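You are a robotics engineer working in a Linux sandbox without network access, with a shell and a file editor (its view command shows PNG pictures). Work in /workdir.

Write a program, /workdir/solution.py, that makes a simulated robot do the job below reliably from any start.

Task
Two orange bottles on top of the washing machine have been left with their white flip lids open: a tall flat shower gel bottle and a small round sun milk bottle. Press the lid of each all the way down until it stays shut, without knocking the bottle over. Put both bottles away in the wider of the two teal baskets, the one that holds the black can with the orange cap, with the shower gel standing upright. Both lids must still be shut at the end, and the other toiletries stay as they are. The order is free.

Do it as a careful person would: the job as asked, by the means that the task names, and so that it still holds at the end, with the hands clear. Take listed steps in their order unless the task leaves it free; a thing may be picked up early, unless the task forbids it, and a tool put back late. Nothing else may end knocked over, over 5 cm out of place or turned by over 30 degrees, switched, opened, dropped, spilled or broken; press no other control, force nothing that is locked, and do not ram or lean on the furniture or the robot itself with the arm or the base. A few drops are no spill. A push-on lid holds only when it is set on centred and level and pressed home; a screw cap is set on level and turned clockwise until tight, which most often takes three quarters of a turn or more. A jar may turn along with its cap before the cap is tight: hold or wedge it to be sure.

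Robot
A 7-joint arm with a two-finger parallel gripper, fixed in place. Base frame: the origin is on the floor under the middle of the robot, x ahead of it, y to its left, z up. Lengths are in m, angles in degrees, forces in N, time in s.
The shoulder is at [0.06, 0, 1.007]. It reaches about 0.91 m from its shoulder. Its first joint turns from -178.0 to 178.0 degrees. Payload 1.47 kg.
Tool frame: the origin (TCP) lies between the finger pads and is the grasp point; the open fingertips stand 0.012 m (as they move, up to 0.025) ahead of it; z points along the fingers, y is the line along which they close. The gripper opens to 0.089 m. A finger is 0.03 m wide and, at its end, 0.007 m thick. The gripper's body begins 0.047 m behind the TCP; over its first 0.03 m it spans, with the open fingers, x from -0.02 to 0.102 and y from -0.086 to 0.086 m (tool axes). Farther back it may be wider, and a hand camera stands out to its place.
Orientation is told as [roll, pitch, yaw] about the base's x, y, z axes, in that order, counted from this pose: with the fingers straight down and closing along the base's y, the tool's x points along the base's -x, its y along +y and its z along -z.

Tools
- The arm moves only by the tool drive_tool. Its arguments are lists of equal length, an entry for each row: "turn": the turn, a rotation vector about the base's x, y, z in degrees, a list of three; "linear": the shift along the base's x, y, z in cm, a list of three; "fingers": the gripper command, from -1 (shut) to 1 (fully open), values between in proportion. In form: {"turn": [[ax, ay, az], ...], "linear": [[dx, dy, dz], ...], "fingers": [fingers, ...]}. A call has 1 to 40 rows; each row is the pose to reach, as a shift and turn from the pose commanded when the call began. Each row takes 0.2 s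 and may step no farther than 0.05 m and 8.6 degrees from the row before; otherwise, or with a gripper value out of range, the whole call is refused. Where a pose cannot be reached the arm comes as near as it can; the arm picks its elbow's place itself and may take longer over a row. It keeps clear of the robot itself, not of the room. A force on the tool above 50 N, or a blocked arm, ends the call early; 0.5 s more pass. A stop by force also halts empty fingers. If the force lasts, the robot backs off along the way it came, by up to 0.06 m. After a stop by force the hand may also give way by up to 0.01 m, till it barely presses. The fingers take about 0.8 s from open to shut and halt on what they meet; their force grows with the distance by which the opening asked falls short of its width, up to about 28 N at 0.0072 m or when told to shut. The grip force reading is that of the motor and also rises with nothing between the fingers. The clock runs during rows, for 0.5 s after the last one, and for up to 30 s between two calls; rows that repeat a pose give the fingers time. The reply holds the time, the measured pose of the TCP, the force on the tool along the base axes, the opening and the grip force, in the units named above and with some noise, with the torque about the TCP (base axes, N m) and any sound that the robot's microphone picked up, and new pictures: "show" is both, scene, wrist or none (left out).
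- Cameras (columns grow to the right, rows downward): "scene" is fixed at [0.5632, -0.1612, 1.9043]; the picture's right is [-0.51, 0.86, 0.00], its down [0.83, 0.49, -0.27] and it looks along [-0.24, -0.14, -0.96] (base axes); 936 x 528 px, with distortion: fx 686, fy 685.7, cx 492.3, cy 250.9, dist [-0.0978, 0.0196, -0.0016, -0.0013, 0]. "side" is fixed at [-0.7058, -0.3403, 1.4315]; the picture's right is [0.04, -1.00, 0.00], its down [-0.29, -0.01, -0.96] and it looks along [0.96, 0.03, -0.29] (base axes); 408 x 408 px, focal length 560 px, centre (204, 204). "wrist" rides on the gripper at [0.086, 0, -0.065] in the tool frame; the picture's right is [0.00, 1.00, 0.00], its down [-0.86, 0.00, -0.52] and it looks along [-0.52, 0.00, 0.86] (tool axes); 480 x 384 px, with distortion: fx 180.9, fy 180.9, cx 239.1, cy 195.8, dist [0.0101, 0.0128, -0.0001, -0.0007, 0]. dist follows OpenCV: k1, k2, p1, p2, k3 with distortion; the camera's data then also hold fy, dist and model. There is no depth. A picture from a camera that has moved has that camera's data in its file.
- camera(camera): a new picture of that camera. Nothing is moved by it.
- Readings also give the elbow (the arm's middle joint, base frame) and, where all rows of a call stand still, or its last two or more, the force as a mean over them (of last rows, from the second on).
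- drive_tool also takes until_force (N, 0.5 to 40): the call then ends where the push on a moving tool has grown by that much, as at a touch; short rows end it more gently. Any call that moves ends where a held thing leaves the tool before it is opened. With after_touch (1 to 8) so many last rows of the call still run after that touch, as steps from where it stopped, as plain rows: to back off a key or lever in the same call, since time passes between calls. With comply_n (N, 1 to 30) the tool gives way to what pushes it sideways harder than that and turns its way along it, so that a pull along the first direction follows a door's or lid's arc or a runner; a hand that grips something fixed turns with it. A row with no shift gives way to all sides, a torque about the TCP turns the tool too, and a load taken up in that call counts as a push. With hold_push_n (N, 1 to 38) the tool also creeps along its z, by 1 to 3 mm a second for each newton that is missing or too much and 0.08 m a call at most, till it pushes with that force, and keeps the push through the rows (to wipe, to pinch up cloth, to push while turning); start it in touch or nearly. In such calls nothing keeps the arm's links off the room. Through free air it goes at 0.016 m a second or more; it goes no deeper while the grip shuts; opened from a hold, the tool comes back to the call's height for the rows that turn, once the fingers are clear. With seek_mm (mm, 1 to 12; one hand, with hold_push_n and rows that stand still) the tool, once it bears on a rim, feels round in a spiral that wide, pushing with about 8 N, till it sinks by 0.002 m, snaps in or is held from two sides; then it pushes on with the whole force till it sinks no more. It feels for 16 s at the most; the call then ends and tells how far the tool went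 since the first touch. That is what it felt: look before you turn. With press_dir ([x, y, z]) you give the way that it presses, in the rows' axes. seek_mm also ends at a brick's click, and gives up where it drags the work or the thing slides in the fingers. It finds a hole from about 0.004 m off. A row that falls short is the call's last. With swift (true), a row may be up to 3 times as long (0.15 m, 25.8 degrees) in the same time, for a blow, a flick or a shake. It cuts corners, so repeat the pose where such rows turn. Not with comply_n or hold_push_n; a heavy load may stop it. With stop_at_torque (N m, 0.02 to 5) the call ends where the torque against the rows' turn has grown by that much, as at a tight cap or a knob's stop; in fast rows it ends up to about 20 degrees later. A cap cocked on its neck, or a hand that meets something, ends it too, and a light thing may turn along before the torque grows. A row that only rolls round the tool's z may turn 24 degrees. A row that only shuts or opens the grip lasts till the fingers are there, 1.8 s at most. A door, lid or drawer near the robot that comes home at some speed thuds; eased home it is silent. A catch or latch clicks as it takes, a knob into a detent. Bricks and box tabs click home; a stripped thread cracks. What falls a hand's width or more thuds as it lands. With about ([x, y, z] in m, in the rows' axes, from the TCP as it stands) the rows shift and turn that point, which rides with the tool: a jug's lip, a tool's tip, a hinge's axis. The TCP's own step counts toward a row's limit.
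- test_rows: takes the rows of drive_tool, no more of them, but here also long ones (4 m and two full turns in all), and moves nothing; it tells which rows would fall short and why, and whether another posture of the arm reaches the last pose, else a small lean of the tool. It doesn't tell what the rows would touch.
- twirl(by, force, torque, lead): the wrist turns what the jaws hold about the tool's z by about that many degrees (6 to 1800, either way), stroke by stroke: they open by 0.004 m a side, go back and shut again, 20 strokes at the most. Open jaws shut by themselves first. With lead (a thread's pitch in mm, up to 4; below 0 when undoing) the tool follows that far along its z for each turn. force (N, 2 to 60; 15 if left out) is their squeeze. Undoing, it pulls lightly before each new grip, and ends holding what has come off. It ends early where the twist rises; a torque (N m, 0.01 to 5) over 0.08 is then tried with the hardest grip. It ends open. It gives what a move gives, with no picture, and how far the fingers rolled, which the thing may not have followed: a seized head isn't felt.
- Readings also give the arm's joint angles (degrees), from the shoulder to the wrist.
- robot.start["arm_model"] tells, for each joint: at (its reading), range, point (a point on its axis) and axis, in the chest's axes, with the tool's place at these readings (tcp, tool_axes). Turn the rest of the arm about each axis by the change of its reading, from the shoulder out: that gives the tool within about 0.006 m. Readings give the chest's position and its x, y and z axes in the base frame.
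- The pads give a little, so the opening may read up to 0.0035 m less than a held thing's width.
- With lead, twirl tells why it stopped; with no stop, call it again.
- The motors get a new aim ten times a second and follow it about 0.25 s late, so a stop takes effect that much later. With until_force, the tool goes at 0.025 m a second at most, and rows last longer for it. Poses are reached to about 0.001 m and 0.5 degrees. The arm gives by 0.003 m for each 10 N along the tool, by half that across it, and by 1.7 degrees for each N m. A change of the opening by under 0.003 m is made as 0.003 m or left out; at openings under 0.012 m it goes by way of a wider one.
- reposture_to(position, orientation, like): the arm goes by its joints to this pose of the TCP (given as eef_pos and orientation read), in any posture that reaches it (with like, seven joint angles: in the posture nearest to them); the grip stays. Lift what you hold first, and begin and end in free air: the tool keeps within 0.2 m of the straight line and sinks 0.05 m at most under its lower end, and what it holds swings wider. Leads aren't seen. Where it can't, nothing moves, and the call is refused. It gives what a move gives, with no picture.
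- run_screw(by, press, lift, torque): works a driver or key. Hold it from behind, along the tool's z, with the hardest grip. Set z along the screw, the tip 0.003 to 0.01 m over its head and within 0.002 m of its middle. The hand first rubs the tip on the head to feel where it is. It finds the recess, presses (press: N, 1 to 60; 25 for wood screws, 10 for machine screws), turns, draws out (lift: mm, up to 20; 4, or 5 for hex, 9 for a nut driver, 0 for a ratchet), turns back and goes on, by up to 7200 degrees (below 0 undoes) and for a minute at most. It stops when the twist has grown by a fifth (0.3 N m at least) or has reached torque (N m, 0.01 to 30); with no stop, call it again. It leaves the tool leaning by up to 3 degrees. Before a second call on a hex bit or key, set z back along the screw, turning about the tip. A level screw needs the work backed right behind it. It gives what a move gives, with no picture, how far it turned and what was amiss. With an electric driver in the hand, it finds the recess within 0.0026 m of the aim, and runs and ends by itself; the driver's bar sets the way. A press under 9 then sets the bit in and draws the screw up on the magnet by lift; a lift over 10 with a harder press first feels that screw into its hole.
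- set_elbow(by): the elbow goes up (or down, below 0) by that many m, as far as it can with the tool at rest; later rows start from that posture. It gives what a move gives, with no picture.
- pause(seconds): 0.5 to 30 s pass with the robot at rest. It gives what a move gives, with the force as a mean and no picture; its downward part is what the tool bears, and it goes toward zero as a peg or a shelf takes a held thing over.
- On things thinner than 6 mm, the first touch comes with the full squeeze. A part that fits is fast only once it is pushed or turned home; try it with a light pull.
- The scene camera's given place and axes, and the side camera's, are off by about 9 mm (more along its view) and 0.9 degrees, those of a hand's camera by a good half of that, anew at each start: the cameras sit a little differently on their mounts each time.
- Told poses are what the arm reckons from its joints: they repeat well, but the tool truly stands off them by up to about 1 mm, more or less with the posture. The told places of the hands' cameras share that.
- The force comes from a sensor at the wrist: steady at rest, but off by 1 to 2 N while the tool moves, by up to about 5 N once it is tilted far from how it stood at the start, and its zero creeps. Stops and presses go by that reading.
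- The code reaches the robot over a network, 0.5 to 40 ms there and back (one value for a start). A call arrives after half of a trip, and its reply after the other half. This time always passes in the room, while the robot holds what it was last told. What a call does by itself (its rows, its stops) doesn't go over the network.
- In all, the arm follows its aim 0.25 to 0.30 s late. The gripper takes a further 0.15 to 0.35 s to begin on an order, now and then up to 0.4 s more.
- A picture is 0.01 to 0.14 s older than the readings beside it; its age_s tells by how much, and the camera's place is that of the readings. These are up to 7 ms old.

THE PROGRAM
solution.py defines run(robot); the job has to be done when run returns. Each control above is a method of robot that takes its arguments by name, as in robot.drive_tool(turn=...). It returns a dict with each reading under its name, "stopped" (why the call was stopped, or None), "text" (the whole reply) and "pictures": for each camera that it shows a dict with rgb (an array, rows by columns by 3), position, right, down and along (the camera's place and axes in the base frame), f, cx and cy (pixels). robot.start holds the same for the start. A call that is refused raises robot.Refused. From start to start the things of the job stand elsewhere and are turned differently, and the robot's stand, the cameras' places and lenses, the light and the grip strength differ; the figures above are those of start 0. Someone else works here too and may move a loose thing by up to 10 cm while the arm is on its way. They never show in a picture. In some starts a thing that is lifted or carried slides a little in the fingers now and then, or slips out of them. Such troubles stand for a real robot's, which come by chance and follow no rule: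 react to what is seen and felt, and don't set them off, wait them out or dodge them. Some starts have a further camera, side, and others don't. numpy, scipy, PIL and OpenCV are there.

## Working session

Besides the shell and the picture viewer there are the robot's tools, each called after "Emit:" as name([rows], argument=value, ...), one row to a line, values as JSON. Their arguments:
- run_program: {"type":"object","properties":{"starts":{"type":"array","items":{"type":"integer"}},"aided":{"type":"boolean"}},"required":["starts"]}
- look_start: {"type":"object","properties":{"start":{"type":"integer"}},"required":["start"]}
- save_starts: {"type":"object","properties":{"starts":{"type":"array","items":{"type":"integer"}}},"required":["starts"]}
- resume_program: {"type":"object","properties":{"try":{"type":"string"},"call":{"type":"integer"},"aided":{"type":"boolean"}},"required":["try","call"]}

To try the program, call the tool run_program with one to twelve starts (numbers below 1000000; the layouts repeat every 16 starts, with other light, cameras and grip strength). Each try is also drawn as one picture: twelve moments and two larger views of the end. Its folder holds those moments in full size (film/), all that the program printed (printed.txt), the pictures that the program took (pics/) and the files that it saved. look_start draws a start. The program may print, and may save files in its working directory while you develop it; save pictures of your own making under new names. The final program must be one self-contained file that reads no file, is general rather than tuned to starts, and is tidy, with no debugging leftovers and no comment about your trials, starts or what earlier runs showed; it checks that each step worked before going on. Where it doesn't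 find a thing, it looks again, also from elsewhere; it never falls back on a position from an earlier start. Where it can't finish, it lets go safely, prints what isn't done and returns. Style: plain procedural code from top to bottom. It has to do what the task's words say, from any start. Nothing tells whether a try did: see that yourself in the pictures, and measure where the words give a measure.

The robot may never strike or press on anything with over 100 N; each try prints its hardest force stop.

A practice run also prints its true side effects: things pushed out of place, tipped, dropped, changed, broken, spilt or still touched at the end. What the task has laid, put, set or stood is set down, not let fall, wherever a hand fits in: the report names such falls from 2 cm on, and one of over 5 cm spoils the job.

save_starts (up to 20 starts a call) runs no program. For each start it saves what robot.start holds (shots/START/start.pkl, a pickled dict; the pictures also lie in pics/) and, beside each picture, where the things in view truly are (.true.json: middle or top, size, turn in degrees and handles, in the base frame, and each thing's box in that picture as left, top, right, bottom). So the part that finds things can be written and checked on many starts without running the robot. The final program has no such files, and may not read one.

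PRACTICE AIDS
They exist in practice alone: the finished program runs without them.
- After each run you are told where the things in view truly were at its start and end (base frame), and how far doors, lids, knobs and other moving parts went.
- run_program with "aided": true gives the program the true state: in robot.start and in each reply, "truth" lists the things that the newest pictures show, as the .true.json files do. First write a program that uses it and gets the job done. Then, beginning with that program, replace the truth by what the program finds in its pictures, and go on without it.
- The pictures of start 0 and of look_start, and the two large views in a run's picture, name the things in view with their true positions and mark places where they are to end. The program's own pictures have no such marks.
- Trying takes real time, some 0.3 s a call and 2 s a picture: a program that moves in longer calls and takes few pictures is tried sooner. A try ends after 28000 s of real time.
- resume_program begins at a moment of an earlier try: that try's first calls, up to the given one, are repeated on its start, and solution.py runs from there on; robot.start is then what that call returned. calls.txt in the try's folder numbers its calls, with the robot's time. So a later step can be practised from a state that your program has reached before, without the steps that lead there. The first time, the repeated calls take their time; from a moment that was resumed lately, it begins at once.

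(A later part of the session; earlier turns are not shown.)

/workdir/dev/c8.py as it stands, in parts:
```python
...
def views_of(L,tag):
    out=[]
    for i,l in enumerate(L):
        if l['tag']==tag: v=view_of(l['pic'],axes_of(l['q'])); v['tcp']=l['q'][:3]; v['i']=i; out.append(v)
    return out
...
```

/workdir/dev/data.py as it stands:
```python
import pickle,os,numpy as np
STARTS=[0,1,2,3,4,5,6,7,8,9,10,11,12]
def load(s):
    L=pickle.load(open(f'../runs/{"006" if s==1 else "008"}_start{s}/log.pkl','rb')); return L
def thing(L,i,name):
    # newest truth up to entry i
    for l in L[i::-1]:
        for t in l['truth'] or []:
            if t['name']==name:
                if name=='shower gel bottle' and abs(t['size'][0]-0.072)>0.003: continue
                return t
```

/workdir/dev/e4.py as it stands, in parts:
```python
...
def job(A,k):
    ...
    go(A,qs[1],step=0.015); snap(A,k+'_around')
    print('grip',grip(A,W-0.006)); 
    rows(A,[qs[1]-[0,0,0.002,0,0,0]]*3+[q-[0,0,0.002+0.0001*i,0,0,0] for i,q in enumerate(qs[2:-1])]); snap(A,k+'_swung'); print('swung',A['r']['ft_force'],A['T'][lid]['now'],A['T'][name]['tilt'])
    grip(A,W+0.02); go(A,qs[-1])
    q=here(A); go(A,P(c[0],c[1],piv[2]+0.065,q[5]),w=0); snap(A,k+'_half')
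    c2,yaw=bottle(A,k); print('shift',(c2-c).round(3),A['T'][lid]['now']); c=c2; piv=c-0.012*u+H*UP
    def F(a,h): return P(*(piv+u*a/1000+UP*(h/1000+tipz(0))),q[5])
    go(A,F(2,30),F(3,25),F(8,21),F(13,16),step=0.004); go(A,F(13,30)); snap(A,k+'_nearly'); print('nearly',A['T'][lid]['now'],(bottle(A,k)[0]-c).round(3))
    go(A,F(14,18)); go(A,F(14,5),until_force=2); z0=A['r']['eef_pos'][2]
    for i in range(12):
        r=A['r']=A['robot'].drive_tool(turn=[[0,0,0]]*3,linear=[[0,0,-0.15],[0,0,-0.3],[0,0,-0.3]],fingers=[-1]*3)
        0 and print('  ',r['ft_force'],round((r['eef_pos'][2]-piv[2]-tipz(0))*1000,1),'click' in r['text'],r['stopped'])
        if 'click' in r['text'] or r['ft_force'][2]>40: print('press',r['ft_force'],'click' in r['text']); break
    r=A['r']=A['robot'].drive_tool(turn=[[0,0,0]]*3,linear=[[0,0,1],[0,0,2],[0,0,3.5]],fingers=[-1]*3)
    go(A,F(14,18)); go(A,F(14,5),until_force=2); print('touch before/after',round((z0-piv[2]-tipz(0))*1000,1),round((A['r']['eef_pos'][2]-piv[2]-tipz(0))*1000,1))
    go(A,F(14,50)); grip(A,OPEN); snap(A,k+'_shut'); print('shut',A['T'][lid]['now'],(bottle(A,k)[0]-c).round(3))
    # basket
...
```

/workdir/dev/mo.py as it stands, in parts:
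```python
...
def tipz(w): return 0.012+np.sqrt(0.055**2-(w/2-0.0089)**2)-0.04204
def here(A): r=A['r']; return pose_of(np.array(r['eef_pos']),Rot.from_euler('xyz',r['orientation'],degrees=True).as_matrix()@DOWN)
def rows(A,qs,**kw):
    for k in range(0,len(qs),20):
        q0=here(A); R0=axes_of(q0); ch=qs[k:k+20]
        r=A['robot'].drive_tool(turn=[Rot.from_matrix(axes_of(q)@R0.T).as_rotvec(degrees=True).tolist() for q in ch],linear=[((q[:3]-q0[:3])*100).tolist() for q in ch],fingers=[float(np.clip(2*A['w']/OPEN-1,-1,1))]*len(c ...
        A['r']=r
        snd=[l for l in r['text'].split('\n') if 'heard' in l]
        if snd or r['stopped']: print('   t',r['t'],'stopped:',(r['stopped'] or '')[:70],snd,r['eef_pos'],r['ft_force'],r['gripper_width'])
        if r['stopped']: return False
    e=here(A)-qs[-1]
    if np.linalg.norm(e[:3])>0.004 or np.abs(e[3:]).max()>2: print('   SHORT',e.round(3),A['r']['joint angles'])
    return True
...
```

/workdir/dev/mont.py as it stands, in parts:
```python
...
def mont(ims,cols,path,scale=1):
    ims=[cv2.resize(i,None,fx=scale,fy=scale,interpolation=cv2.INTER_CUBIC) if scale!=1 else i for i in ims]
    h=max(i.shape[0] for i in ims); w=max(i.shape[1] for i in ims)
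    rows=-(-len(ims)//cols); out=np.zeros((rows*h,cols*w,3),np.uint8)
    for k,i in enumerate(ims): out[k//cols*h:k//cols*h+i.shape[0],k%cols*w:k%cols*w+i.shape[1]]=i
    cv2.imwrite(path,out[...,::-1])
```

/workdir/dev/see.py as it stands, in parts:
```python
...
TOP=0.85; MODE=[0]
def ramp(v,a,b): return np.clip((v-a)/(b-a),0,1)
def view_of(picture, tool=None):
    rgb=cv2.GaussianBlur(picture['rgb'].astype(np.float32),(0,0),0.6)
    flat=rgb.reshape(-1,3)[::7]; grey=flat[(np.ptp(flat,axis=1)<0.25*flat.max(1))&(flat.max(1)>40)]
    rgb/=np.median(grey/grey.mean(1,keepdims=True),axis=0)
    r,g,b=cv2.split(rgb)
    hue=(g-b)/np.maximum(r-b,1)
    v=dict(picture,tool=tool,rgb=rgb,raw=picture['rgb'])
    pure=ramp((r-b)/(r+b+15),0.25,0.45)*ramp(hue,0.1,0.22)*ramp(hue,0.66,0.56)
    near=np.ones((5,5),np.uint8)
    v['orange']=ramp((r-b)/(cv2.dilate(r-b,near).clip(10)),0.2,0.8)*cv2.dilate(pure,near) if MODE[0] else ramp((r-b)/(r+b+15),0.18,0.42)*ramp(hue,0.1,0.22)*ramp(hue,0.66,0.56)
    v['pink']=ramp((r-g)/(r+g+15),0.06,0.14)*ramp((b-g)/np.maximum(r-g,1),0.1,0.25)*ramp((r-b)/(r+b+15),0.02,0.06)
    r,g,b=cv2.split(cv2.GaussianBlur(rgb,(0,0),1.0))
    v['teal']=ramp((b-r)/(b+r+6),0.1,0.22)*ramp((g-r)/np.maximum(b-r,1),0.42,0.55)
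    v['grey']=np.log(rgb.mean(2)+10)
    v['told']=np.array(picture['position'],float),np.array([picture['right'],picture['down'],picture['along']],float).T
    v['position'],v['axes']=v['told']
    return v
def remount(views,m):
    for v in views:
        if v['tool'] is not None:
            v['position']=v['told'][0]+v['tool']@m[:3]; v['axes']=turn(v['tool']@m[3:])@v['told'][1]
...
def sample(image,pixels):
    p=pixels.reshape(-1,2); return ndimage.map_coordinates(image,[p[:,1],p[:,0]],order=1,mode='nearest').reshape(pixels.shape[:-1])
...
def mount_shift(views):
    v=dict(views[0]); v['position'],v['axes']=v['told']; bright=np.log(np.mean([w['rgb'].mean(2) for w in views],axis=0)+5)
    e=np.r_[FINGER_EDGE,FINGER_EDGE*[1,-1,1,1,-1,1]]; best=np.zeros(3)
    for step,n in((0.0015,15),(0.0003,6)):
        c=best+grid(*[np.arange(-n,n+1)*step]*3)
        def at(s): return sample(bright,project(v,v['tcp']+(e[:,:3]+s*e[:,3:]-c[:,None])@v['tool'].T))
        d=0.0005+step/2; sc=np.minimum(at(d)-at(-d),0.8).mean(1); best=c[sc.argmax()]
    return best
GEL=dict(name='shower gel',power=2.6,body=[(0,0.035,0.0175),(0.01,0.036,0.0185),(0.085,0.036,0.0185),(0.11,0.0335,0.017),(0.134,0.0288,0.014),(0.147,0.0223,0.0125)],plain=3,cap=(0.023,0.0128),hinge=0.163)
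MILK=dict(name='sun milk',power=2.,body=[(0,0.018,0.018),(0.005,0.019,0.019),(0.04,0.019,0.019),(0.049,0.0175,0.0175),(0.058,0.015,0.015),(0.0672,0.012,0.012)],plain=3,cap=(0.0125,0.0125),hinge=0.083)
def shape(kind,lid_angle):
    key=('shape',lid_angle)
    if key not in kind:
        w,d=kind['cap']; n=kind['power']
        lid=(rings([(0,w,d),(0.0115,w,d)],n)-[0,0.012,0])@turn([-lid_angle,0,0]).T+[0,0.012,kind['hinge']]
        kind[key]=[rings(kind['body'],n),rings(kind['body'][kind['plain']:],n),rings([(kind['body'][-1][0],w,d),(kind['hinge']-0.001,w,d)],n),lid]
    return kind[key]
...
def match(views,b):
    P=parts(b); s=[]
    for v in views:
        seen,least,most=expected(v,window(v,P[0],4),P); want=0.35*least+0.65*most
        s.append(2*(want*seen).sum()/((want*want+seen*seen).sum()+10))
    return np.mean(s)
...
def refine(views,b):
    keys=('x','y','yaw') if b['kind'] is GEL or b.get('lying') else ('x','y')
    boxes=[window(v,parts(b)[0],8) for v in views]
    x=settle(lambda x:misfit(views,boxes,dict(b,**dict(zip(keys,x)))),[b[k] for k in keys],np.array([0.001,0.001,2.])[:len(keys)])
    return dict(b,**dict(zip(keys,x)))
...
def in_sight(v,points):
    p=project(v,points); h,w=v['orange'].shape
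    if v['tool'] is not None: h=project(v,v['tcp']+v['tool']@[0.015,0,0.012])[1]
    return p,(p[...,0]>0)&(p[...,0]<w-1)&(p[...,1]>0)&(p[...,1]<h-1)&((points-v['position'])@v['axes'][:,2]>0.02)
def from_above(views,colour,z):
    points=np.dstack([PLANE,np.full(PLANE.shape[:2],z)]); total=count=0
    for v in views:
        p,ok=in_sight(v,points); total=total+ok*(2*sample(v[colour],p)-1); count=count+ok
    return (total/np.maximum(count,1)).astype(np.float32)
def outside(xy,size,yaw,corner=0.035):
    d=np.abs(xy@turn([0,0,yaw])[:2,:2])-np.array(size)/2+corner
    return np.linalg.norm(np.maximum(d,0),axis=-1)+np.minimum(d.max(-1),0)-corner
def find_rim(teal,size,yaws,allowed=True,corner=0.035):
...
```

View /tmp/a.png

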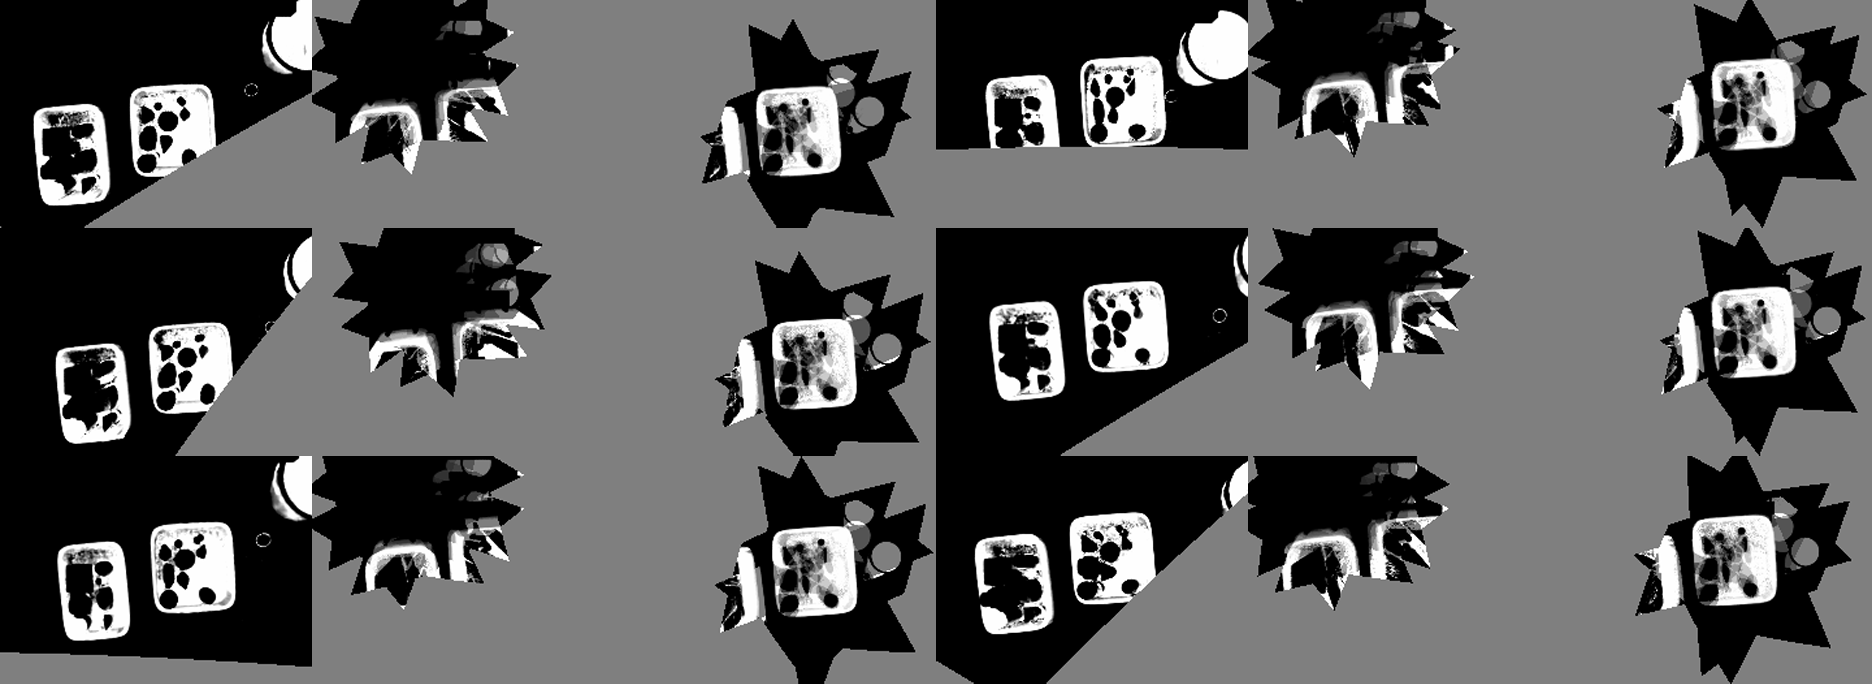

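```bash
cd /workdir/dev; cat >> see.py <<'E'
WIDE=(0.266,0.246); NARROW=(0.28,0.2); RIM=0.972
def peaks(views,colour,z,allowed,count):
    m=cv2.GaussianBlur(from_above(views,colour,z,-1),(0,0),3)
    i,j=np.nonzero((m==cv2.dilate(m,np.ones((9,9),np.uint8)))&(m>-0.8)&allowed)
    return PLANE[i,j][np.argsort(-m[i,j])[:count]]
def search(views,kind,allowed,lying=False):
    best=None
    for x,y in peaks(views,'orange',TOP+(0.02 if lying else 0.55*kind['hinge']),allowed,4):
        yaws=range(0,360,20) if lying else range(0,180,30) if kind is GEL else [0]
        b=max((dict(kind=kind,x=x,y=y,yaw=yaw,lid=0,lying=lying) for yaw in yaws),key=lambda b:match(views,b))
        b=refine(views,refine(views,b)); b['match']=match(views,b)
        if best is None or b['match']>best['match']: best=b
    return best
E
python - <<'E'
s=open('see.py').read()
s=s.replace("def from_above(views,colour,z):","def from_above(views,colour,z,unseen=0):").replace("return (total/np.maximum(count,1)).astype(np.float32)","return np.where(count>0,total/np.maximum(count,1),unseen).astype(np.float32)").replace("corner=0.035","corner=0.04")
open('see.py','w').write(s)
E
cat > c11.py <<'E'
from c8 import *; from mont import mont
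import json,glob
for s in range(16):
    S=pickle.load(open(f'../shots/{s}/start.pkl','rb')); V=[view_of(S['pictures']['scene'])]
    T=json.load(open(glob.glob(f'../shots/{s}/pics/*scene*.true.json')[0])); T=T if isinstance(T,list) else T['things']
    def tr(n):
        c=[t for t in T if t['name']==n and (n!='shower gel bottle' or t['centre'][2]<0.935)]
        return np.array((c[0].get('centre') or c[0]['top'])[:2]) if c else np.full(2,np.nan)
    t0=time.time(); teal=from_above(V,'teal',RIM); w=find_rim(teal,WIDE,range(0,180,6)); out=outside(PLANE,WIDE,0)*0+outside(PLANE-w['xy'],WIDE,w['yaw'])
    n=find_rim(teal,NARROW,range(0,180,6),out>0.08); w2=find_rim(teal,WIDE,range(0,180,6),out>0.08)
    ok=(out>0.01)&(outside(PLANE-n['xy'],NARROW,n['yaw'])>0.01)&(np.linalg.norm(PLANE-[0.06,0],axis=-1)<0.85)
    g=search(V,GEL,ok); m=search(V,MILK,ok&(np.linalg.norm(PLANE-[g['x'],g['y']],axis=-1)>0.04)); p=peaks(V,'pink',TOP+0.12,ok,3)
    f=lambda a:(np.array(a)*1000).round().tolist()
    print(s,'wide',f(w['xy']-tr('big teal basket')),w['yaw'],w['score'].round(2),w2['score'].round(2),'narrow',f(n['xy']-w['xy']),n['yaw'],n['score'].round(2),'gel',f([g['x'],g['y']]-tr('shower gel bottle')),g['match'].round(2),'milk',m and (f([m['x'],m['y']]-tr('travel bottle')),m['match'].round(2)),'pink',f(p-tr('lotion bottle')),round(time.time()-t0,1))
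E
time python c11.py 2>&1 | sed 's/np.float32//g; s/np.float64//g; s/\.0\b//g'
```

```text
0 wide [-17, -6] 96 0.48 0.39 narrow [80, -319] 6 0.39 gel [-10, -9] 0.85 milk ([-13, -9], (0.88)) pink [[0, 8], [-348, -120], [-312, -172]] 1.2
1 wide [2, 5] 6 0.65 0.33 narrow [66, -305] 6 0.43 gel [4, 12] 0.73 milk ([3, 2], (0.76)) pink [[16, 0], [56, 716], [-240, -208]] 1.2
2 wide [0, -18] 6 0.74 0.37 narrow [70, -308] 6 0.46 gel [-2, -19] 0.81 milk ([-2, -22], (0.81)) pink [[-421, -268], [-349, -224], [-417, -84]] 1.2
3 wide [-8, -22] 6 0.58 0.36 narrow [61, -308] 6 0.48 gel [-15, -22] 0.86 milk ([-17, -25], (0.79)) pink [[105, 669], [5, -19], [-255, -163]] 1.2
4 wide [11, 1] 6 0.62 0.38 narrow [71, -305] 6 0.44 gel [10, 2] 0.87 milk ([14, 3], (0.84)) pink [[nan, nan], [nan, nan], [nan, nan]] 1.2
5 wide [2, 12] 6 0.76 0.37 narrow [67, -302] 6 0.52 gel [-1, 18] 0.86 milk ([-4, 21], (0.78)) pink [[3, 32], [-325, -176], [-329, -96]] 1.3
6 wide [-19, -12] 6 0.77 0.38 narrow [82, -304] 6 0.49 gel [-19, -14] 0.8 milk ([-19, -11], (0.7)) pink [[-91, 964], [-7, -4], [-319, -124]] 1.3
7 wide [-12, 6] 6 0.69 0.38 narrow [66, -305] 6 0.63 gel [-19, 8] 0.76 milk ([-19, 8], (0.64)) pink [[107, 842], [-109, 942], [-497, -170]] 1.2
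8 wide [5, 4] 6 0.69 0.39 narrow [68, -303] 6 0.58 gel [-27, -142] 0.59 milk ([39, 169], (0.76)) pink [[-311, -174], [21, 10], [-303, -238]] 1.2
9 wide [7, -1] 6 0.59 0.36 narrow [71, -307] 6 0.5 gel [8, -8] 0.86 milk ([9, -9], (0.82)) pink [[-275, -301], [-287, -233], [-375, -273]] 1.3
10 wide [-7, 5] 6 0.63 0.36 narrow [129, -325] 96 0.37 gel [-11, 4] 0.89 milk ([-6, 2], (0.81)) pink [[1, 15], [-243, -21], [-235, -89]] 1.3
11 wide [-21, -33] 6 0.79 0.38 narrow [73, -303] 6 0.58 gel [-22, -34] 0.75 milk ([-22, -36], (0.68)) pink [[65, 810], [9, 810], [-131, 894]] 1.2
12 wide [7, -5] 6 0.72 0.38 narrow [78, -298] 6 0.65 gel [10, -2] 0.82 milk ([15, 1], (0.67)) pink [[15, 12], [-325, -88], [-389, -108]] 1.3
13 wide [-0, -1] 6 0.72 0.34 narrow [67, -298] 6 0.45 gel [3, 9] 0.69 milk ([11, 1], (0.22)) pink [[109, 679], [-59, 799], [17, -9]] 1.3
14 wide [5, 8] 6 0.71 0.37 narrow [70, -297] 6 0.63 gel [8, 12] 0.79 milk ([9, 18], (0.84)) pink [[25, 11], [-295, -125], [-355, -145]] 1.3
15 wide [-3, 17] 6 0.7 0.38 narrow [70, -304] 6 0.52 gel [-5, 17] 0.89 milk ([-4, 18], (0.85)) pink [[1, 32], [-311, -200], [-315, -112]] 1.2
real	0m21.962s
user	0m21.416s
sys	0m0.256s
```

```bash
cd /workdir/dev; cat > c12.py <<'E'
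from c8 import *; from mont import mont
FLOOR=0.856
def carve(views,basket,votes=1):
    d=outside(PLANE-basket['xy'],WIDE,basket['yaw']); inner=d<-0.012; zs=np.arange(FLOOR+0.004,1.05,0.005)
    P=np.concatenate([np.c_[PLANE[inner],np.full(inner.sum(),z)][None] for z in zs]); free=0
    for v in views:
        p,ok=in_sight(v,P); free=free+ok*(sample(v['teal'],p)>0.6)
    solid=free<votes
    H=np.zeros(d.shape); H[inner]=FLOOR+0.005*np.cumprod(solid,axis=0).sum(0)
    H2=np.zeros(d.shape); H2[inner]=FLOOR+0.005*(solid*np.arange(1,len(zs)+1)[:,None]).max(0)
    return H,H2,d
ims=[]
for s in (0,3,7,10,11):
    L=load(s); O=views_of(L,'gel_orbit'); m=np.r_[mount_shift(O[:4]),0,0,0]; B=views_of(L,'gel_basket'); remount(O+B,m)
    w=find_rim(from_above(B,'teal',RIM),WIDE,range(0,10)); 
    for votes in(1,2):
      H,H2,d=carve(B,w,votes); i,j=np.unravel_index(np.linalg.norm(PLANE-w['xy'],axis=-1).argmin(),d.shape)
      for h in(H,H2): ims.append(cv2.resize(cv2.applyColorMap((ramp(h[i-36:i+36,j-36:j+36],0.85,1.06)*255).astype(np.uint8),cv2.COLORMAP_TURBO)[...,::-1],None,fx=4,fy=4,interpolation=cv2.INTER_NEAREST))
ims=[ims[i+4*j] for i in range(4) for j in range(5)]
mont(ims,5,'/tmp/a.png')
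E
time python c12.py
```

```text
real	0m4.951s
user	0m4.559s
sys	0m0.477s
```

View /tmp/a.png

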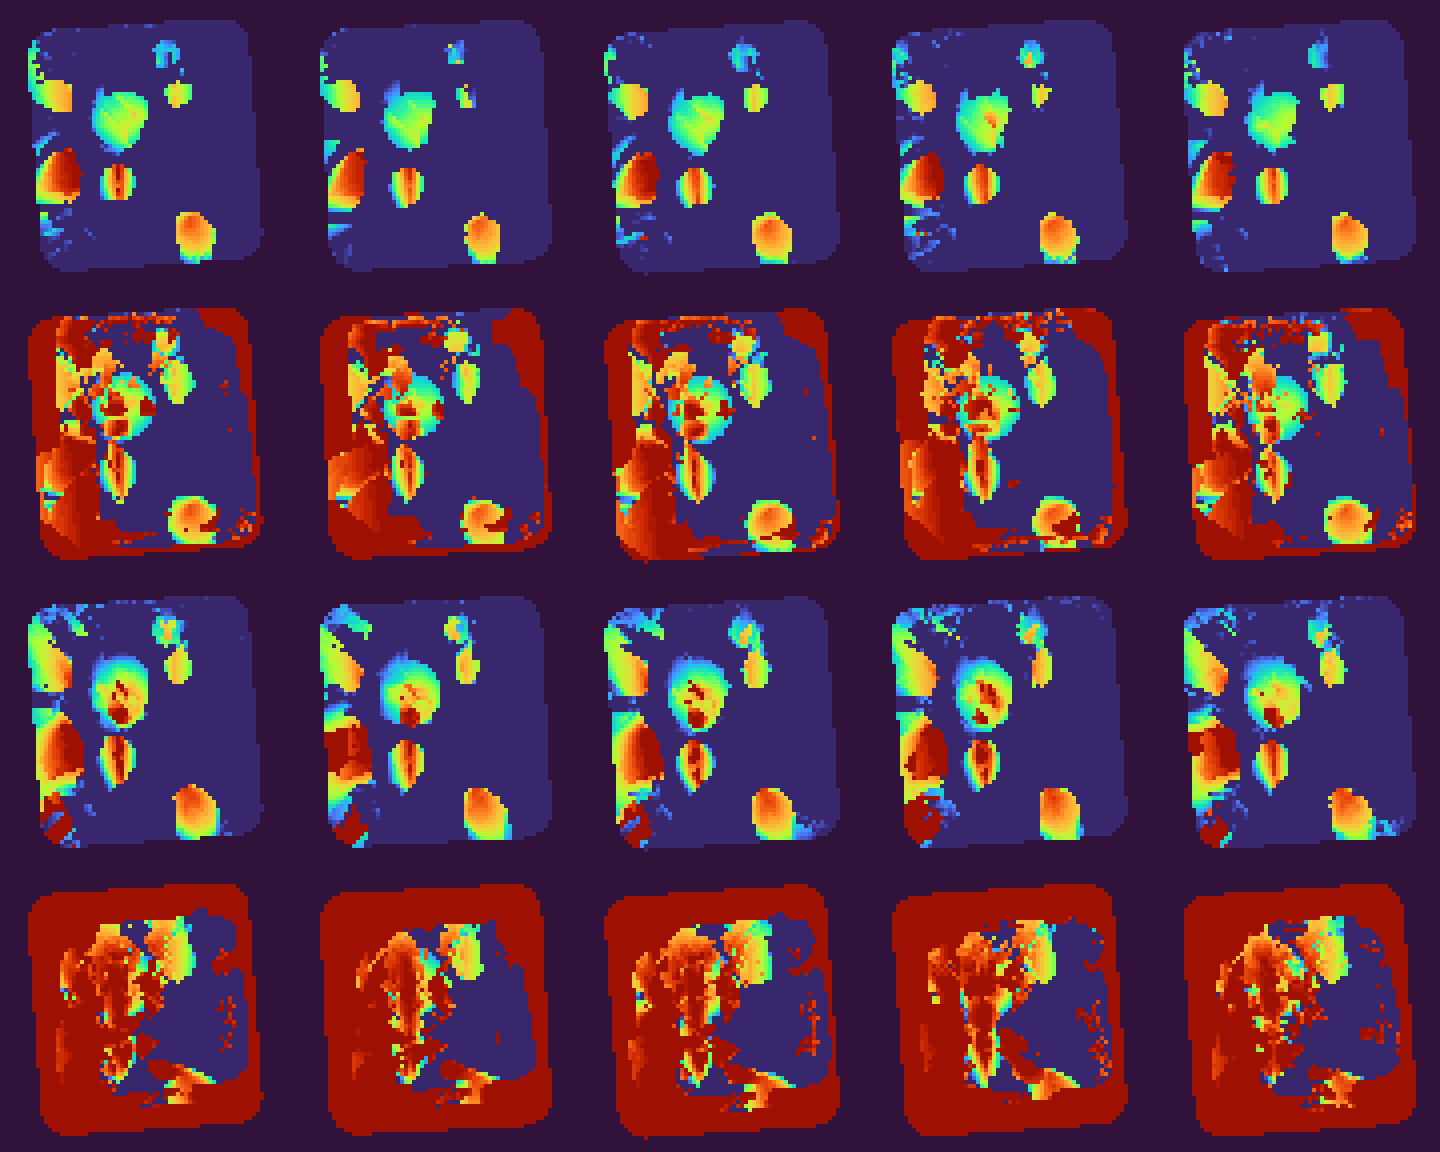

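```bash
cd /workdir/dev; cat > main.py <<'E'
"""Shut the flip lids of the two orange bottles and stand both in the wide teal basket.

A pose of the tool is the array [x, y, z, lean about x, lean about y, yaw], in m and degrees.
"""
import cv2
import numpy as np
from scipy import ndimage
from scipy.spatial.transform import Rotation

# The robot
UP = np.array([0.0, 0.0, 1.0])
FINGERS_DOWN = np.diag([-1.0, 1.0, -1.0])
SHOULDER = np.array([0.06, 0.0, 1.007])
OPEN = 0.0888
# Points on an open finger's outline as the wrist camera sees it, with the way out of the finger.
FINGER_OUTLINE = np.array(
    [(0.015, y, 0.0114, 1, 0, 1) for y in (0.0465, 0.048, 0.0495)]
    + [(x, 0.045, 0.012, 0, -1, 0) for x in (0.008, 0.002, -0.004)]
    + [(-0.015, 0.045, z, -1, -1, 0) for z in (0.002, -0.006, -0.014)]
    + [(0.015, 0.0518, z, 0, 1, 0) for z in (0.008, 0.005)])

# Heights of the washing machine, the wide basket's floor and rim, and the tallest toiletries
TOP, FLOOR, RIM, TALLEST = 0.85, 0.856, 0.972, 1.05
WIDE, NARROW = (0.266, 0.246), (0.28, 0.2)

# A bottle's x runs along its hinge, and its lid shuts toward -y. The body is a stack of
# (height, half width, half depth), free of print from the fourth level up.
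GEL = dict(name="shower gel", squareness=2.6, cap=(0.023, 0.0128), hinge=0.163, lid_width=0.044,
           body=[(0, 0.035, 0.0175), (0.01, 0.036, 0.0185), (0.085, 0.036, 0.0185),
                 (0.11, 0.0335, 0.017), (0.134, 0.0288, 0.014), (0.147, 0.0223, 0.0125)],
           hold=0.117, release=0.048)
MILK = dict(name="sun milk", squareness=2.0, cap=(0.0125, 0.0125), hinge=0.083, lid_width=0.024,
            body=[(0, 0.018, 0.018), (0.005, 0.019, 0.019), (0.04, 0.019, 0.019),
                  (0.049, 0.0175, 0.0175), (0.058, 0.015, 0.015), (0.067, 0.012, 0.012)],
            hold=0.058, release=0.042)
LID_THICKNESS, LID_RADIUS = 0.0115, 0.012
HALF_SHUT = 50

# The map: cells of the plane around the robot, and levels above it
CELL = 0.004
PLANE = np.stack(np.meshgrid(np.arange(-0.1, 1.0, CELL), np.arange(-1.0, 1.0, CELL),
                             indexing="ij"), -1)
LEVELS = np.arange(FLOOR + 0.004, TALLEST + 0.01, 0.005)


# ---------------------------------------------------------------- geometry

def turn(vector):
    return Rotation.from_rotvec(vector, degrees=True).as_matrix()


def heading(angle):
    return np.array([np.cos(np.radians(angle)), np.sin(np.radians(angle)), 0.0])


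def bearing(place):
    return np.degrees(np.arctan2(place[1] - SHOULDER[1], place[0] - SHOULDER[0]))


def ramp(value, low, high):
    return np.clip((value - low) / (high - low), 0, 1)


def grid(*spans):
    return np.stack(np.meshgrid(*spans, indexing="ij"), -1).reshape(-1, len(spans))


def outside(xy, size, yaw, corner=0.04):
    """How far points lie outside a rounded rectangle about the origin; below 0 inside it."""
    d = np.abs(xy @ turn(yaw * UP)[:2, :2]) - np.array(size) / 2 + corner
    return np.linalg.norm(np.maximum(d, 0), axis=-1) + np.minimum(d.max(-1), 0) - corner


def rings(levels, squareness):
    angles = np.radians(np.arange(0, 360, 15))
    ring = np.c_[np.cos(angles), np.sin(angles)]
    ring /= np.linalg.norm(ring, squareness, axis=1, keepdims=True)
    return np.concatenate([np.c_[ring * (w, d), np.full(len(ring), h)] for h, w, d in levels])


def bottle_frame(bottle):
    """The middle of a bottle's foot and its axes. A lying bottle is placed by its middle."""
    kind, axes = bottle["kind"], turn(bottle["yaw"] * UP)
    place = np.r_[bottle["xy"], bottle["z"]]
    if bottle["lying"]:
        axes = axes @ turn([-90, 0, 0])
        place = place + kind["body"][1][2] * UP - axes[:, 2] * kind["hinge"] / 2
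    return place, axes


def bottle_parts(bottle):
    """Points on a bottle's body, on the unprinted part of that, on its cap and on its lid."""
    kind = bottle["kind"]
    body, cap, hinge, squareness = kind["body"], kind["cap"], kind["hinge"], kind["squareness"]
    lid = rings([(0, *cap), (LID_THICKNESS, *cap)], squareness) - [0, LID_RADIUS, 0]
    parts = [rings(body, squareness), rings(body[3:], squareness),
             rings([(body[-1][0], *cap), (hinge - 0.001, *cap)], squareness),
             lid @ turn([-bottle["lid"], 0, 0]).T + [0, LID_RADIUS, hinge]]
    foot, axes = bottle_frame(bottle)
    return [part @ axes.T + foot for part in parts]


def hinge_of(bottle):
    """A standing bottle's hinge, and the level direction in which its lid shuts."""
    forward = np.cross(heading(bottle["yaw"]), UP)
    return bottle_frame(bottle)[0] - LID_RADIUS * forward + bottle["kind"]["hinge"] * UP, forward


def axes_of(pose):
    return turn([pose[3], pose[4], 0]) @ turn(pose[5] * UP) @ FINGERS_DOWN


def pose_of(place, axes):
    """The pose with these tool axes, its yaw counted so that the last joint need not wrap."""
    pivot = np.cross(-UP, axes[:, 2])
    sine = np.linalg.norm(pivot)
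    lean = pivot / max(sine, 1e-9) * np.degrees(np.arctan2(sine, -axes[2, 2]))
    level = turn(-lean) @ axes @ FINGERS_DOWN
    yaw = np.degrees(np.arctan2(level[1, 0], level[0, 0]))
    return np.r_[place, lean[:2], bearing(place) + (yaw - bearing(place)) % 360]


def upright(xy, z, yaw):
    return np.r_[xy, z, 0, 0, yaw]


def at_height(pose, z):
    return np.r_[pose[:2], z, pose[3:]]


def backed_off(pose, distance):
    return np.r_[pose[:3] - distance * axes_of(pose)[:, 2], pose[3:]]


def in_reach(pose):
    """Whether the arm's wrist can get behind this pose with the elbow still a little bent."""
    along = axes_of(pose)[:, 2]
    wrist = pose[:3] - 0.2468 * along - SHOULDER
    ahead = wrist @ along
    return np.hypot(ahead, np.linalg.norm(wrist - ahead * along) - 0.076) < 0.635


def roll_is_free(pose):
    return 25 < pose[5] - bearing(pose) < 335


def within_reach(pose, about=0.0):
    """The pose, leaning outward as far as reach asks, about a point so far along the tool."""
    axes = axes_of(pose)
    centre = pose[:3] + about * axes[:, 2]
    leaned = pose
    for angle in np.arange(0.5, 45, 0.5):
        if in_reach(leaned):
            break
        tilted = turn(np.cross(heading(bearing(pose)), UP) * angle) @ axes
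        leaned = pose_of(centre - about * tilted[:, 2], tilted)
        leaned[5] = pose[5] + (leaned[5] - pose[5] + 180) % 360 - 180
    return leaned


def tip_ahead(opening):
    """How far the fingertips stand ahead of the TCP; they swing forward as they shut."""
    return np.sqrt(0.055 ** 2 - (opening / 2 - 0.0089) ** 2) - 0.03


def hand_points(opening):
    """Points on the fingers, knuckles, gripper body, camera and wrist, in the tool's axes."""
    tip, half = tip_ahead(opening), opening / 2
    knuckle_y = np.interp(opening, [0, 0.044, OPEN], [0.052, 0.072, 0.087])
    knuckle_z = np.interp(opening, [0, 0.044, OPEN], [-0.04, -0.052, -0.072])
    side = [grid(np.linspace(-0.015, 0.015, 4), [half, half + 0.007], [tip]),
            grid(np.linspace(-0.015, 0.015, 4), [half + 0.013], [tip - 0.01, tip - 0.044])]
    side += [grid([-0.012, 0, 0.012], [y], [z]) for y, z in
             np.linspace([half + 0.02, tip - 0.044], [knuckle_y, knuckle_z], 5)]
    side = np.concatenate(side)
    return np.concatenate([
        side, side * [1, -1, 1],
        grid(np.linspace(-0.028, 0.028, 5), np.linspace(-0.052, 0.052, 9), [-0.047]),
        grid([-0.037, 0.037], np.linspace(-0.052, 0.052, 7), np.linspace(-0.07, -0.15, 4)),
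        grid([-0.056], [-0.02, 0, 0.02], [-0.077, -0.115]),
        grid(np.linspace(0.05, 0.11, 5), [-0.016, 0, 0.016], [-0.06, -0.1]),
        grid([-0.05, 0, 0.05], [-0.05, 0, 0.05], np.linspace(-0.17, -0.3, 5))])


def hand_at(pose, opening):
    return hand_points(opening) @ axes_of(pose).T + pose[:3]


# ---------------------------------------------------------------- pictures

def make_view(picture, pose=None):
    """A picture with its camera and maps of the colours that matter; pose for a wrist picture."""
    rgb = cv2.GaussianBlur(picture["rgb"].astype(np.float32), (0, 0), 0.6)
    pixels = rgb.reshape(-1, 3)[::7] + 1
    greys = pixels[np.ptp(pixels, axis=1) < 0.25 * pixels.max(1)]
    if len(greys):
        rgb /= greys.mean(0) / greys.mean()
    view = dict(picture, pose=pose, position=np.array(picture["position"], float),
                axes=np.array([picture["right"], picture["down"], picture["along"]], float).T,
                brightness=rgb.mean(2))
    r, g, b = cv2.split(rgb)
    warmth, hue = (r - b) / (r + b + 15), (g - b) / np.maximum(r - b, 1)
    view["orange"] = ramp(warmth, 0.18, 0.42) * ramp(hue, 0.1, 0.22) * ramp(hue, 0.66, 0.56)
    view["pink"] = (ramp((r - g) / (r + g + 15), 0.06, 0.14) * ramp(warmth, 0.02, 0.06)
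                    * ramp((b - g) / np.maximum(r - g, 1), 0.1, 0.25))
    r, g, b = cv2.split(cv2.GaussianBlur(rgb, (0, 0), 1.0))
    view["teal"] = (ramp((b - r) / (b + r + 6), 0.1, 0.22)
                    * ramp((g - r) / np.maximum(b - r, 1), 0.42, 0.55))
    return view


def project(view, points):
    local = (points - view["position"]) @ view["axes"]
    depth = np.maximum(local[..., 2], 0.01)
    x, y = np.clip(local[..., 0] / depth, -1.8, 1.8), np.clip(local[..., 1] / depth, -1.8, 1.8)
    k1, k2, p1, p2, k3 = view.get("dist", np.zeros(5))
    r2 = x * x + y * y
    scale = 1 + r2 * (k1 + r2 * (k2 + r2 * k3))
    column = x * scale + 2 * p1 * x * y + p2 * (r2 + 2 * x * x)
    row = y * scale + 2 * p2 * x * y + p1 * (r2 + 2 * y * y)
    return np.stack([view["cx"] + view["f"] * column,
                     view["cy"] + view.get("fy", view["f"]) * row], -1)


def sample(image, pixels):
    flat = pixels.reshape(-1, 2)
    values = ndimage.map_coordinates(image, [flat[:, 1], flat[:, 0]], order=1, mode="nearest")
    return values.reshape(pixels.shape[:-1])


def colour_at(view, colour, points):
    """The colour's strength where the points show, and whether they show clear of the hand."""
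    pixels = project(view, points)
    rows, columns = view[colour].shape
    if view["pose"] is not None:
        rows = project(view, view["pose"][:3] + axes_of(view["pose"]) @ [0.015, 0, 0.012])[1]
    seen = ((pixels > 0) & (pixels < [columns - 1, rows - 1])).all(-1)
    return sample(view[colour], pixels) * seen, seen


def mount_shift(views):
    """How far the wrist camera sits off its told place, in tool axes, from the open fingers."""
    view = views[0]
    tcp, axes = view["pose"][:3], axes_of(view["pose"])
    image = np.log(np.mean([v["brightness"] for v in views], axis=0) + 5)
    outline = np.r_[FINGER_OUTLINE, FINGER_OUTLINE * [1, -1, 1, 1, -1, 1]]
    best = np.zeros(3)
    for step, count in ((0.0015, 16), (0.0003, 6)):
        shifts = best + grid(*[np.arange(-count, count + 1) * step] * 3)
        points, outward = outline[:, :3] - shifts[:, None], outline[:, 3:] * (0.0005 + step / 2)
        beside, on = [sample(image, project(view, tcp + (points + side * outward) @ axes.T))
                      for side in (1, -1)]
        best = shifts[np.minimum(beside - on, 0.8).mean(1).argmax()]
    return best


def from_above(views, colour, z):
    """Per cell of the map at this height: the colour summed over the views, and their number."""
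    points = np.dstack([PLANE, np.full(PLANE.shape[:2], z)])
    return np.sum([colour_at(view, colour, points) for view in views], axis=0, dtype=np.float32)


def colour_peaks(views, colour, z, allowed, least):
    """Places where the views agree on the colour at this height, the clearest first."""
    strength = cv2.GaussianBlur(from_above(views, colour, z)[0] / len(views), (0, 0), 3)
    peak = (strength == cv2.dilate(strength, np.ones((9, 9)))) & (strength > least) & allowed
    return PLANE[peak][np.argsort(-strength[peak])]


# ---------------------------------------------------------------- finding bottles

def window(view, points, margin):
    pixels, size = project(view, points), np.array(view["orange"].shape[::-1])
    low = np.clip(pixels.min(0) - margin, 0, size - 2).astype(int)
    return low, np.clip(pixels.max(0) + margin, low + 2, size).astype(int)


def silhouette(view, points, box):
    low, high = box
    fine = np.zeros(3 * (high - low)[::-1], np.uint8)
    corners = (((project(view, points) - low) * 3 + 1) * 16).round().astype(np.int32)
    cv2.fillConvexPoly(fine, cv2.convexHull(corners), 255, cv2.LINE_8, 4)
    return cv2.resize(fine, fine.shape[::-1] // np.int32(3), interpolation=cv2.INTER_AREA) / 255


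def orange_bounds(view, parts, box):
    """The orange seen in a window, and the least and the most that this bottle would show."""
    body, plain, cap, lid = [silhouette(view, part, box) for part in parts]
    least, most = [cv2.GaussianBlur(shown * (1 - cap) * (1 - lid), (0, 0), 0.8)
                   for shown in (plain, body)]
    (left, top), (right, bottom) = box
    return view["orange"][top:bottom, left:right], least, most


def likeness(views, bottle):
    """For each view, from 0 to 1, how well its orange agrees with the bottle."""
    parts, scores = bottle_parts(bottle), []
    for view in views:
        seen, least, most = orange_bounds(view, parts, window(view, parts[0], 4))
        wanted = 0.35 * least + 0.65 * most
        scores.append(2 * (wanted * seen).sum() / ((wanted ** 2 + seen ** 2).sum() + 10))
    return np.array(scores)


def refine(views, bottle):
    """The bottle, shifted and turned until its outline lies on the orange in all views."""
    turnable = bottle["kind"] is GEL or bottle["lying"]
    boxes = [window(view, bottle_parts(bottle)[0], 8) for view in views]

    def moved(change):
        return dict(bottle, xy=bottle["xy"] + 0.001 * change[:2],
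                    yaw=bottle["yaw"] + 2 * change[2] * turnable)

    def misfit(change):
        parts = bottle_parts(moved(change))
        bounds = [orange_bounds(view, parts, box) for view, box in zip(views, boxes)]
        return np.concatenate([(seen - seen.clip(*limits)).ravel() for seen, *limits in bounds])

    change = np.zeros(3)
    for _ in range(8):
        slopes = np.stack([misfit(change + d) - misfit(change - d) for d in np.eye(3) / 2], 1)
        step = -np.linalg.solve(slopes.T @ slopes + 0.5 * np.eye(3), slopes.T @ misfit(change))
        change += step / max(1, np.abs(step).max() / 5)
        if np.abs(step).max() < 0.05:
            break
    return moved(change)


def edge_support(view, points):
    """How much of the outline of a convex part runs along edges of the picture, from -1 to 1."""
    hull = cv2.convexHull(project(view, points).astype(np.float32))[:, 0]
    hull = np.r_[hull, hull[:1]]
    length = np.r_[0, np.cumsum(np.linalg.norm(np.diff(hull, axis=0), axis=1))]
    stations = np.linspace(0, length[-1], 48, endpoint=False)
    outline = np.c_[np.interp(stations, length, hull[:, 0]), np.interp(stations, length, hull[:, 1])]
    along = np.roll(outline, -1, 0) - np.roll(outline, 1, 0)
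    along *= 1.1 / (np.linalg.norm(along, axis=1, keepdims=True) + 1e-9)
    across = along[:, ::-1] * [1, -1]
    a, b, c, d = np.log(sample(view["brightness"], outline + [across, -across, along, -along]) + 10)
    return np.tanh((np.abs(a - b) - np.abs(c - d)) / 0.06).mean()


def with_lid(views, bottle, yaws, angles):
    """The bottle with the turn and the lid angle whose white lid the pictures' edges bear out."""
    options = [dict(bottle, yaw=yaw, lid=angle) for yaw in yaws for angle in angles]
    lids = [bottle_parts(option)[3] for option in options]
    return options[np.argmax([sum(edge_support(view, lid) for view in views) for lid in lids])]


def best_bottle(views, kind, allowed, z=TOP, lying=False):
    """The place in the allowed cells that looks most like this bottle, or None."""
    yaws = range(0, 360, 20) if lying else range(0, 180, 30) if kind is GEL else [0]
    found = []
    for xy in colour_peaks(views, "orange", z + (0.02 if lying else 0.55 * kind["hinge"]),
                           allowed, 0.05)[:4]:
        options = [dict(kind=kind, xy=xy, z=z, yaw=yaw, lid=0, lying=lying) for yaw in yaws]
        bottle = refine(views, refine(views, max(options, key=lambda b: likeness(views, b).mean())))
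        found.append(dict(bottle, likeness=likeness(views, bottle).mean()))
    return max(found, key=lambda bottle: bottle["likeness"], default=None)


# ---------------------------------------------------------------- finding baskets and free room

def find_basket(views, size, allowed=True, yaws=range(0, 180, 5)):
    """The teal rim of this size in the allowed cells that the views show best."""
    total, count = from_above(views, "teal", RIM)
    teal = (2 * total - count) / np.maximum(count, 1)
    span = np.arange(-52, 53) * CELL
    offsets, found = grid(span, span).reshape(len(span), len(span), 2), []
    for yaw in yaws:
        distance = outside(offsets, size, yaw)
        on, beside = [np.exp(-((distance + d) / 0.006) ** 2) for d in (0.007, -0.007)]
        score = cv2.filter2D(teal, -1, (on / on.sum() - beside / beside.sum()) / 2) * allowed
        weight = np.maximum(score - 0.9 * score.max(), 0) * (
            np.linalg.norm(PLANE - PLANE.reshape(-1, 2)[score.argmax()], axis=-1) < 0.01)
        xy = (PLANE * weight[..., None]).sum((0, 1)) / max(weight.sum(), 1e-9)
        found.append(dict(xy=xy, yaw=yaw, size=size, score=score.max(), contents=None))
    return max(found, key=lambda basket: basket["score"])


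def from_rim(basket, xy=PLANE):
    return outside(xy - basket["xy"], basket["size"], basket["yaw"])


def contents_of(views, basket):
    """The height of what stands in each cell of the basket: wherever teal shows, nothing is."""
    inner = from_rim(basket) < -0.018
    solid, top = np.zeros(inner.sum(), bool), np.zeros(inner.sum())
    for z in LEVELS:
        points = np.c_[PLANE[inner], np.full(len(top), z)]
        free, witnesses = np.zeros(len(top), bool), 0
        for view in views:
            teal, seen = colour_at(view, "teal", points)
            eye = view["position"]
            at_rim = eye + (points - eye) * (eye[2] - RIM) / (eye[2] - z)
            seen &= from_rim(basket, at_rim[:, :2]) < -0.008
            free |= seen & (teal > 0.6)
            witnesses = witnesses + seen
        solid = ~free & (solid | (witnesses >= 3) | (z == LEVELS[0]))
        top[solid] = z + 0.005
    heights = np.zeros(inner.shape)
    heights[inner] = top
    return np.where(inner, ndimage.median_filter(heights, 3), (from_rim(basket) < 0) * (RIM + 0.004))


def height_map(scene, but=None):
    """The height of everything known on the washing machine, but for one bottle."""
    heights = np.zeros(PLANE.shape[:2])
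    for basket in filter(None, (scene["narrow"], scene["wide"])):
        handles = outside(PLANE - basket["xy"], (basket["size"][0] + 0.06, 0.11), basket["yaw"])
        heights = np.maximum(heights, (handles < 0) * RIM)
        if basket["contents"] is None:
            heights[from_rim(basket) < 0.01] = TALLEST
        else:
            heights = np.where(from_rim(basket) < 0, basket["contents"], heights)
    if scene["lotion"] is not None:
        heights[np.linalg.norm(PLANE - scene["lotion"], axis=-1) < 0.048] = TALLEST
    for bottle in scene["bottles"].values():
        if bottle["kind"] is not but:
            points = np.concatenate(bottle_parts(bottle))
            hull = cv2.convexHull(np.stack(cells(points)[::-1], -1).astype(np.int32))
            heights = np.maximum(heights, cv2.fillConvexPoly(0 * heights, hull, points[:, 2].max()))
    return heights


def cells(points):
    index = np.rint((points[..., :2] - PLANE[0, 0]) / CELL).astype(int)
    return index[..., 0].clip(0, PLANE.shape[0] - 1), index[..., 1].clip(0, PLANE.shape[1] - 1)


def room_from(heights):
    """For each level and cell the level distance to the nearest thing; below 0 inside one."""
    def distance(mask):
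        return cv2.distanceTransform(mask.astype(np.uint8), cv2.DIST_L2, 5).clip(0, 25) * CELL
    return np.array([distance(heights <= z) - distance(heights > z) - CELL / 2 for z in LEVELS])


def clearance(room, points):
    """The least room that a set of points has, for one set or many."""
    level = (np.searchsorted(LEVELS, points[..., 2] - 0.006) - 1).clip(0)
    return room[(level, *cells(points))].min(-1)


def lift_needed(heights, points, margin):
    """How far a set of points has to rise to pass over all within the margin, for one set or many."""
    disc = cv2.getStructuringElement(cv2.MORPH_ELLIPSE, (2 * round(margin / CELL) + 1,) * 2)
    grown = np.maximum(cv2.dilate(heights, disc), TOP)
    return (grown[cells(points)] + margin - points[..., 2]).max(-1)


# ---------------------------------------------------------------- moving

def here(arm):
    now = arm["now"]
    axes = Rotation.from_euler("xyz", now["orientation"], degrees=True).as_matrix() @ FINGERS_DOWN
    return pose_of(np.array(now["eef_pos"]), axes)


def drive(arm, shifts, turns=None, **options):
    """One call of rows, from the pose last commanded."""
    arm["now"] = arm["robot"].drive_tool(
        linear=(100 * np.array(shifts, float)).tolist(),
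        turn=np.array(np.zeros((len(shifts), 3)) if turns is None else turns).tolist(),
        fingers=[float(2 * arm["opening"] / OPEN - 1)] * len(shifts), **options)
    return arm["now"]


def follow(arm, poses, tolerance=0.005, **options):
    """Drive through poses, one a row. True if a touch that was asked for ended the way."""
    for first in range(0, len(poses), 40):
        start, part = here(arm), poses[first:first + 40]
        turns = [Rotation.from_matrix(axes_of(pose) @ axes_of(start).T).as_rotvec(degrees=True)
                 for pose in part]
        stop = drive(arm, [pose[:3] - start[:3] for pose in part], turns, **options)["stopped"]
        if stop and "left the tool" in stop:
            raise RuntimeError("it slipped out of the fingers")
        if stop and "until_force" in options:
            return True
        if stop:
            raise RuntimeError("the arm was stopped on its way")
        end = here(arm)
        askew = np.abs(axes_of(end) - axes_of(part[-1])).max() > 0.05
        if askew or np.linalg.norm(end[:3] - part[-1][:3]) > tolerance:
            raise RuntimeError("the arm fell short of its aim")
    return False


def move(arm, *targets, step=0.04, about=0.0, **options):
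    """Go straight from target to target, leaning where the reach asks for it."""
    poses = [here(arm)]
    for target in targets:
        start = poses[-1]
        fewest = max(np.linalg.norm((target - start)[:3]) / step,
                     np.linalg.norm((target - start)[3:]) / 6.5)
        for count in range(int(fewest) + 1, int(fewest) + 40):
            leg = [within_reach(pose, about) for pose in np.linspace(start, target, count + 1)[1:]]
            steps = np.diff([start] + leg, axis=0)
            if (np.linalg.norm(steps[:, :3], axis=1).max() < 0.045
                    and np.linalg.norm(steps[:, 3:], axis=1).max() < 7.2):
                break
        poses += leg
    return follow(arm, poses[1:] + poses[-1:], **options)


def travel(arm, target, opening):
    """Take the empty hand up, over everything, and down to the target."""
    start, target = here(arm), within_reach(target)
    z = max(TALLEST + 0.015 + pose[2] - hand_at(pose, 0)[:, 2].min() for pose in (start, target))
    if start[2] < z - 0.01:
        move(arm, at_height(start, z))
    arm["opening"] = opening
    move(arm, at_height(target, max(z, target[2])), target)


def grip(arm, opening):
    arm["opening"] = opening
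    return drive(arm, np.zeros((2, 3)))["gripper_width"]


def raise_elbow(arm):
    if abs(arm["now"]["joint angles"][2]) > 15:
        arm["now"] = arm["robot"].set_elbow(by=0.2)


def look(arm):
    pose = here(arm)
    view = make_view(arm["robot"].camera(camera="wrist")["pictures"]["wrist"], pose)
    if arm["mount"] is not None:
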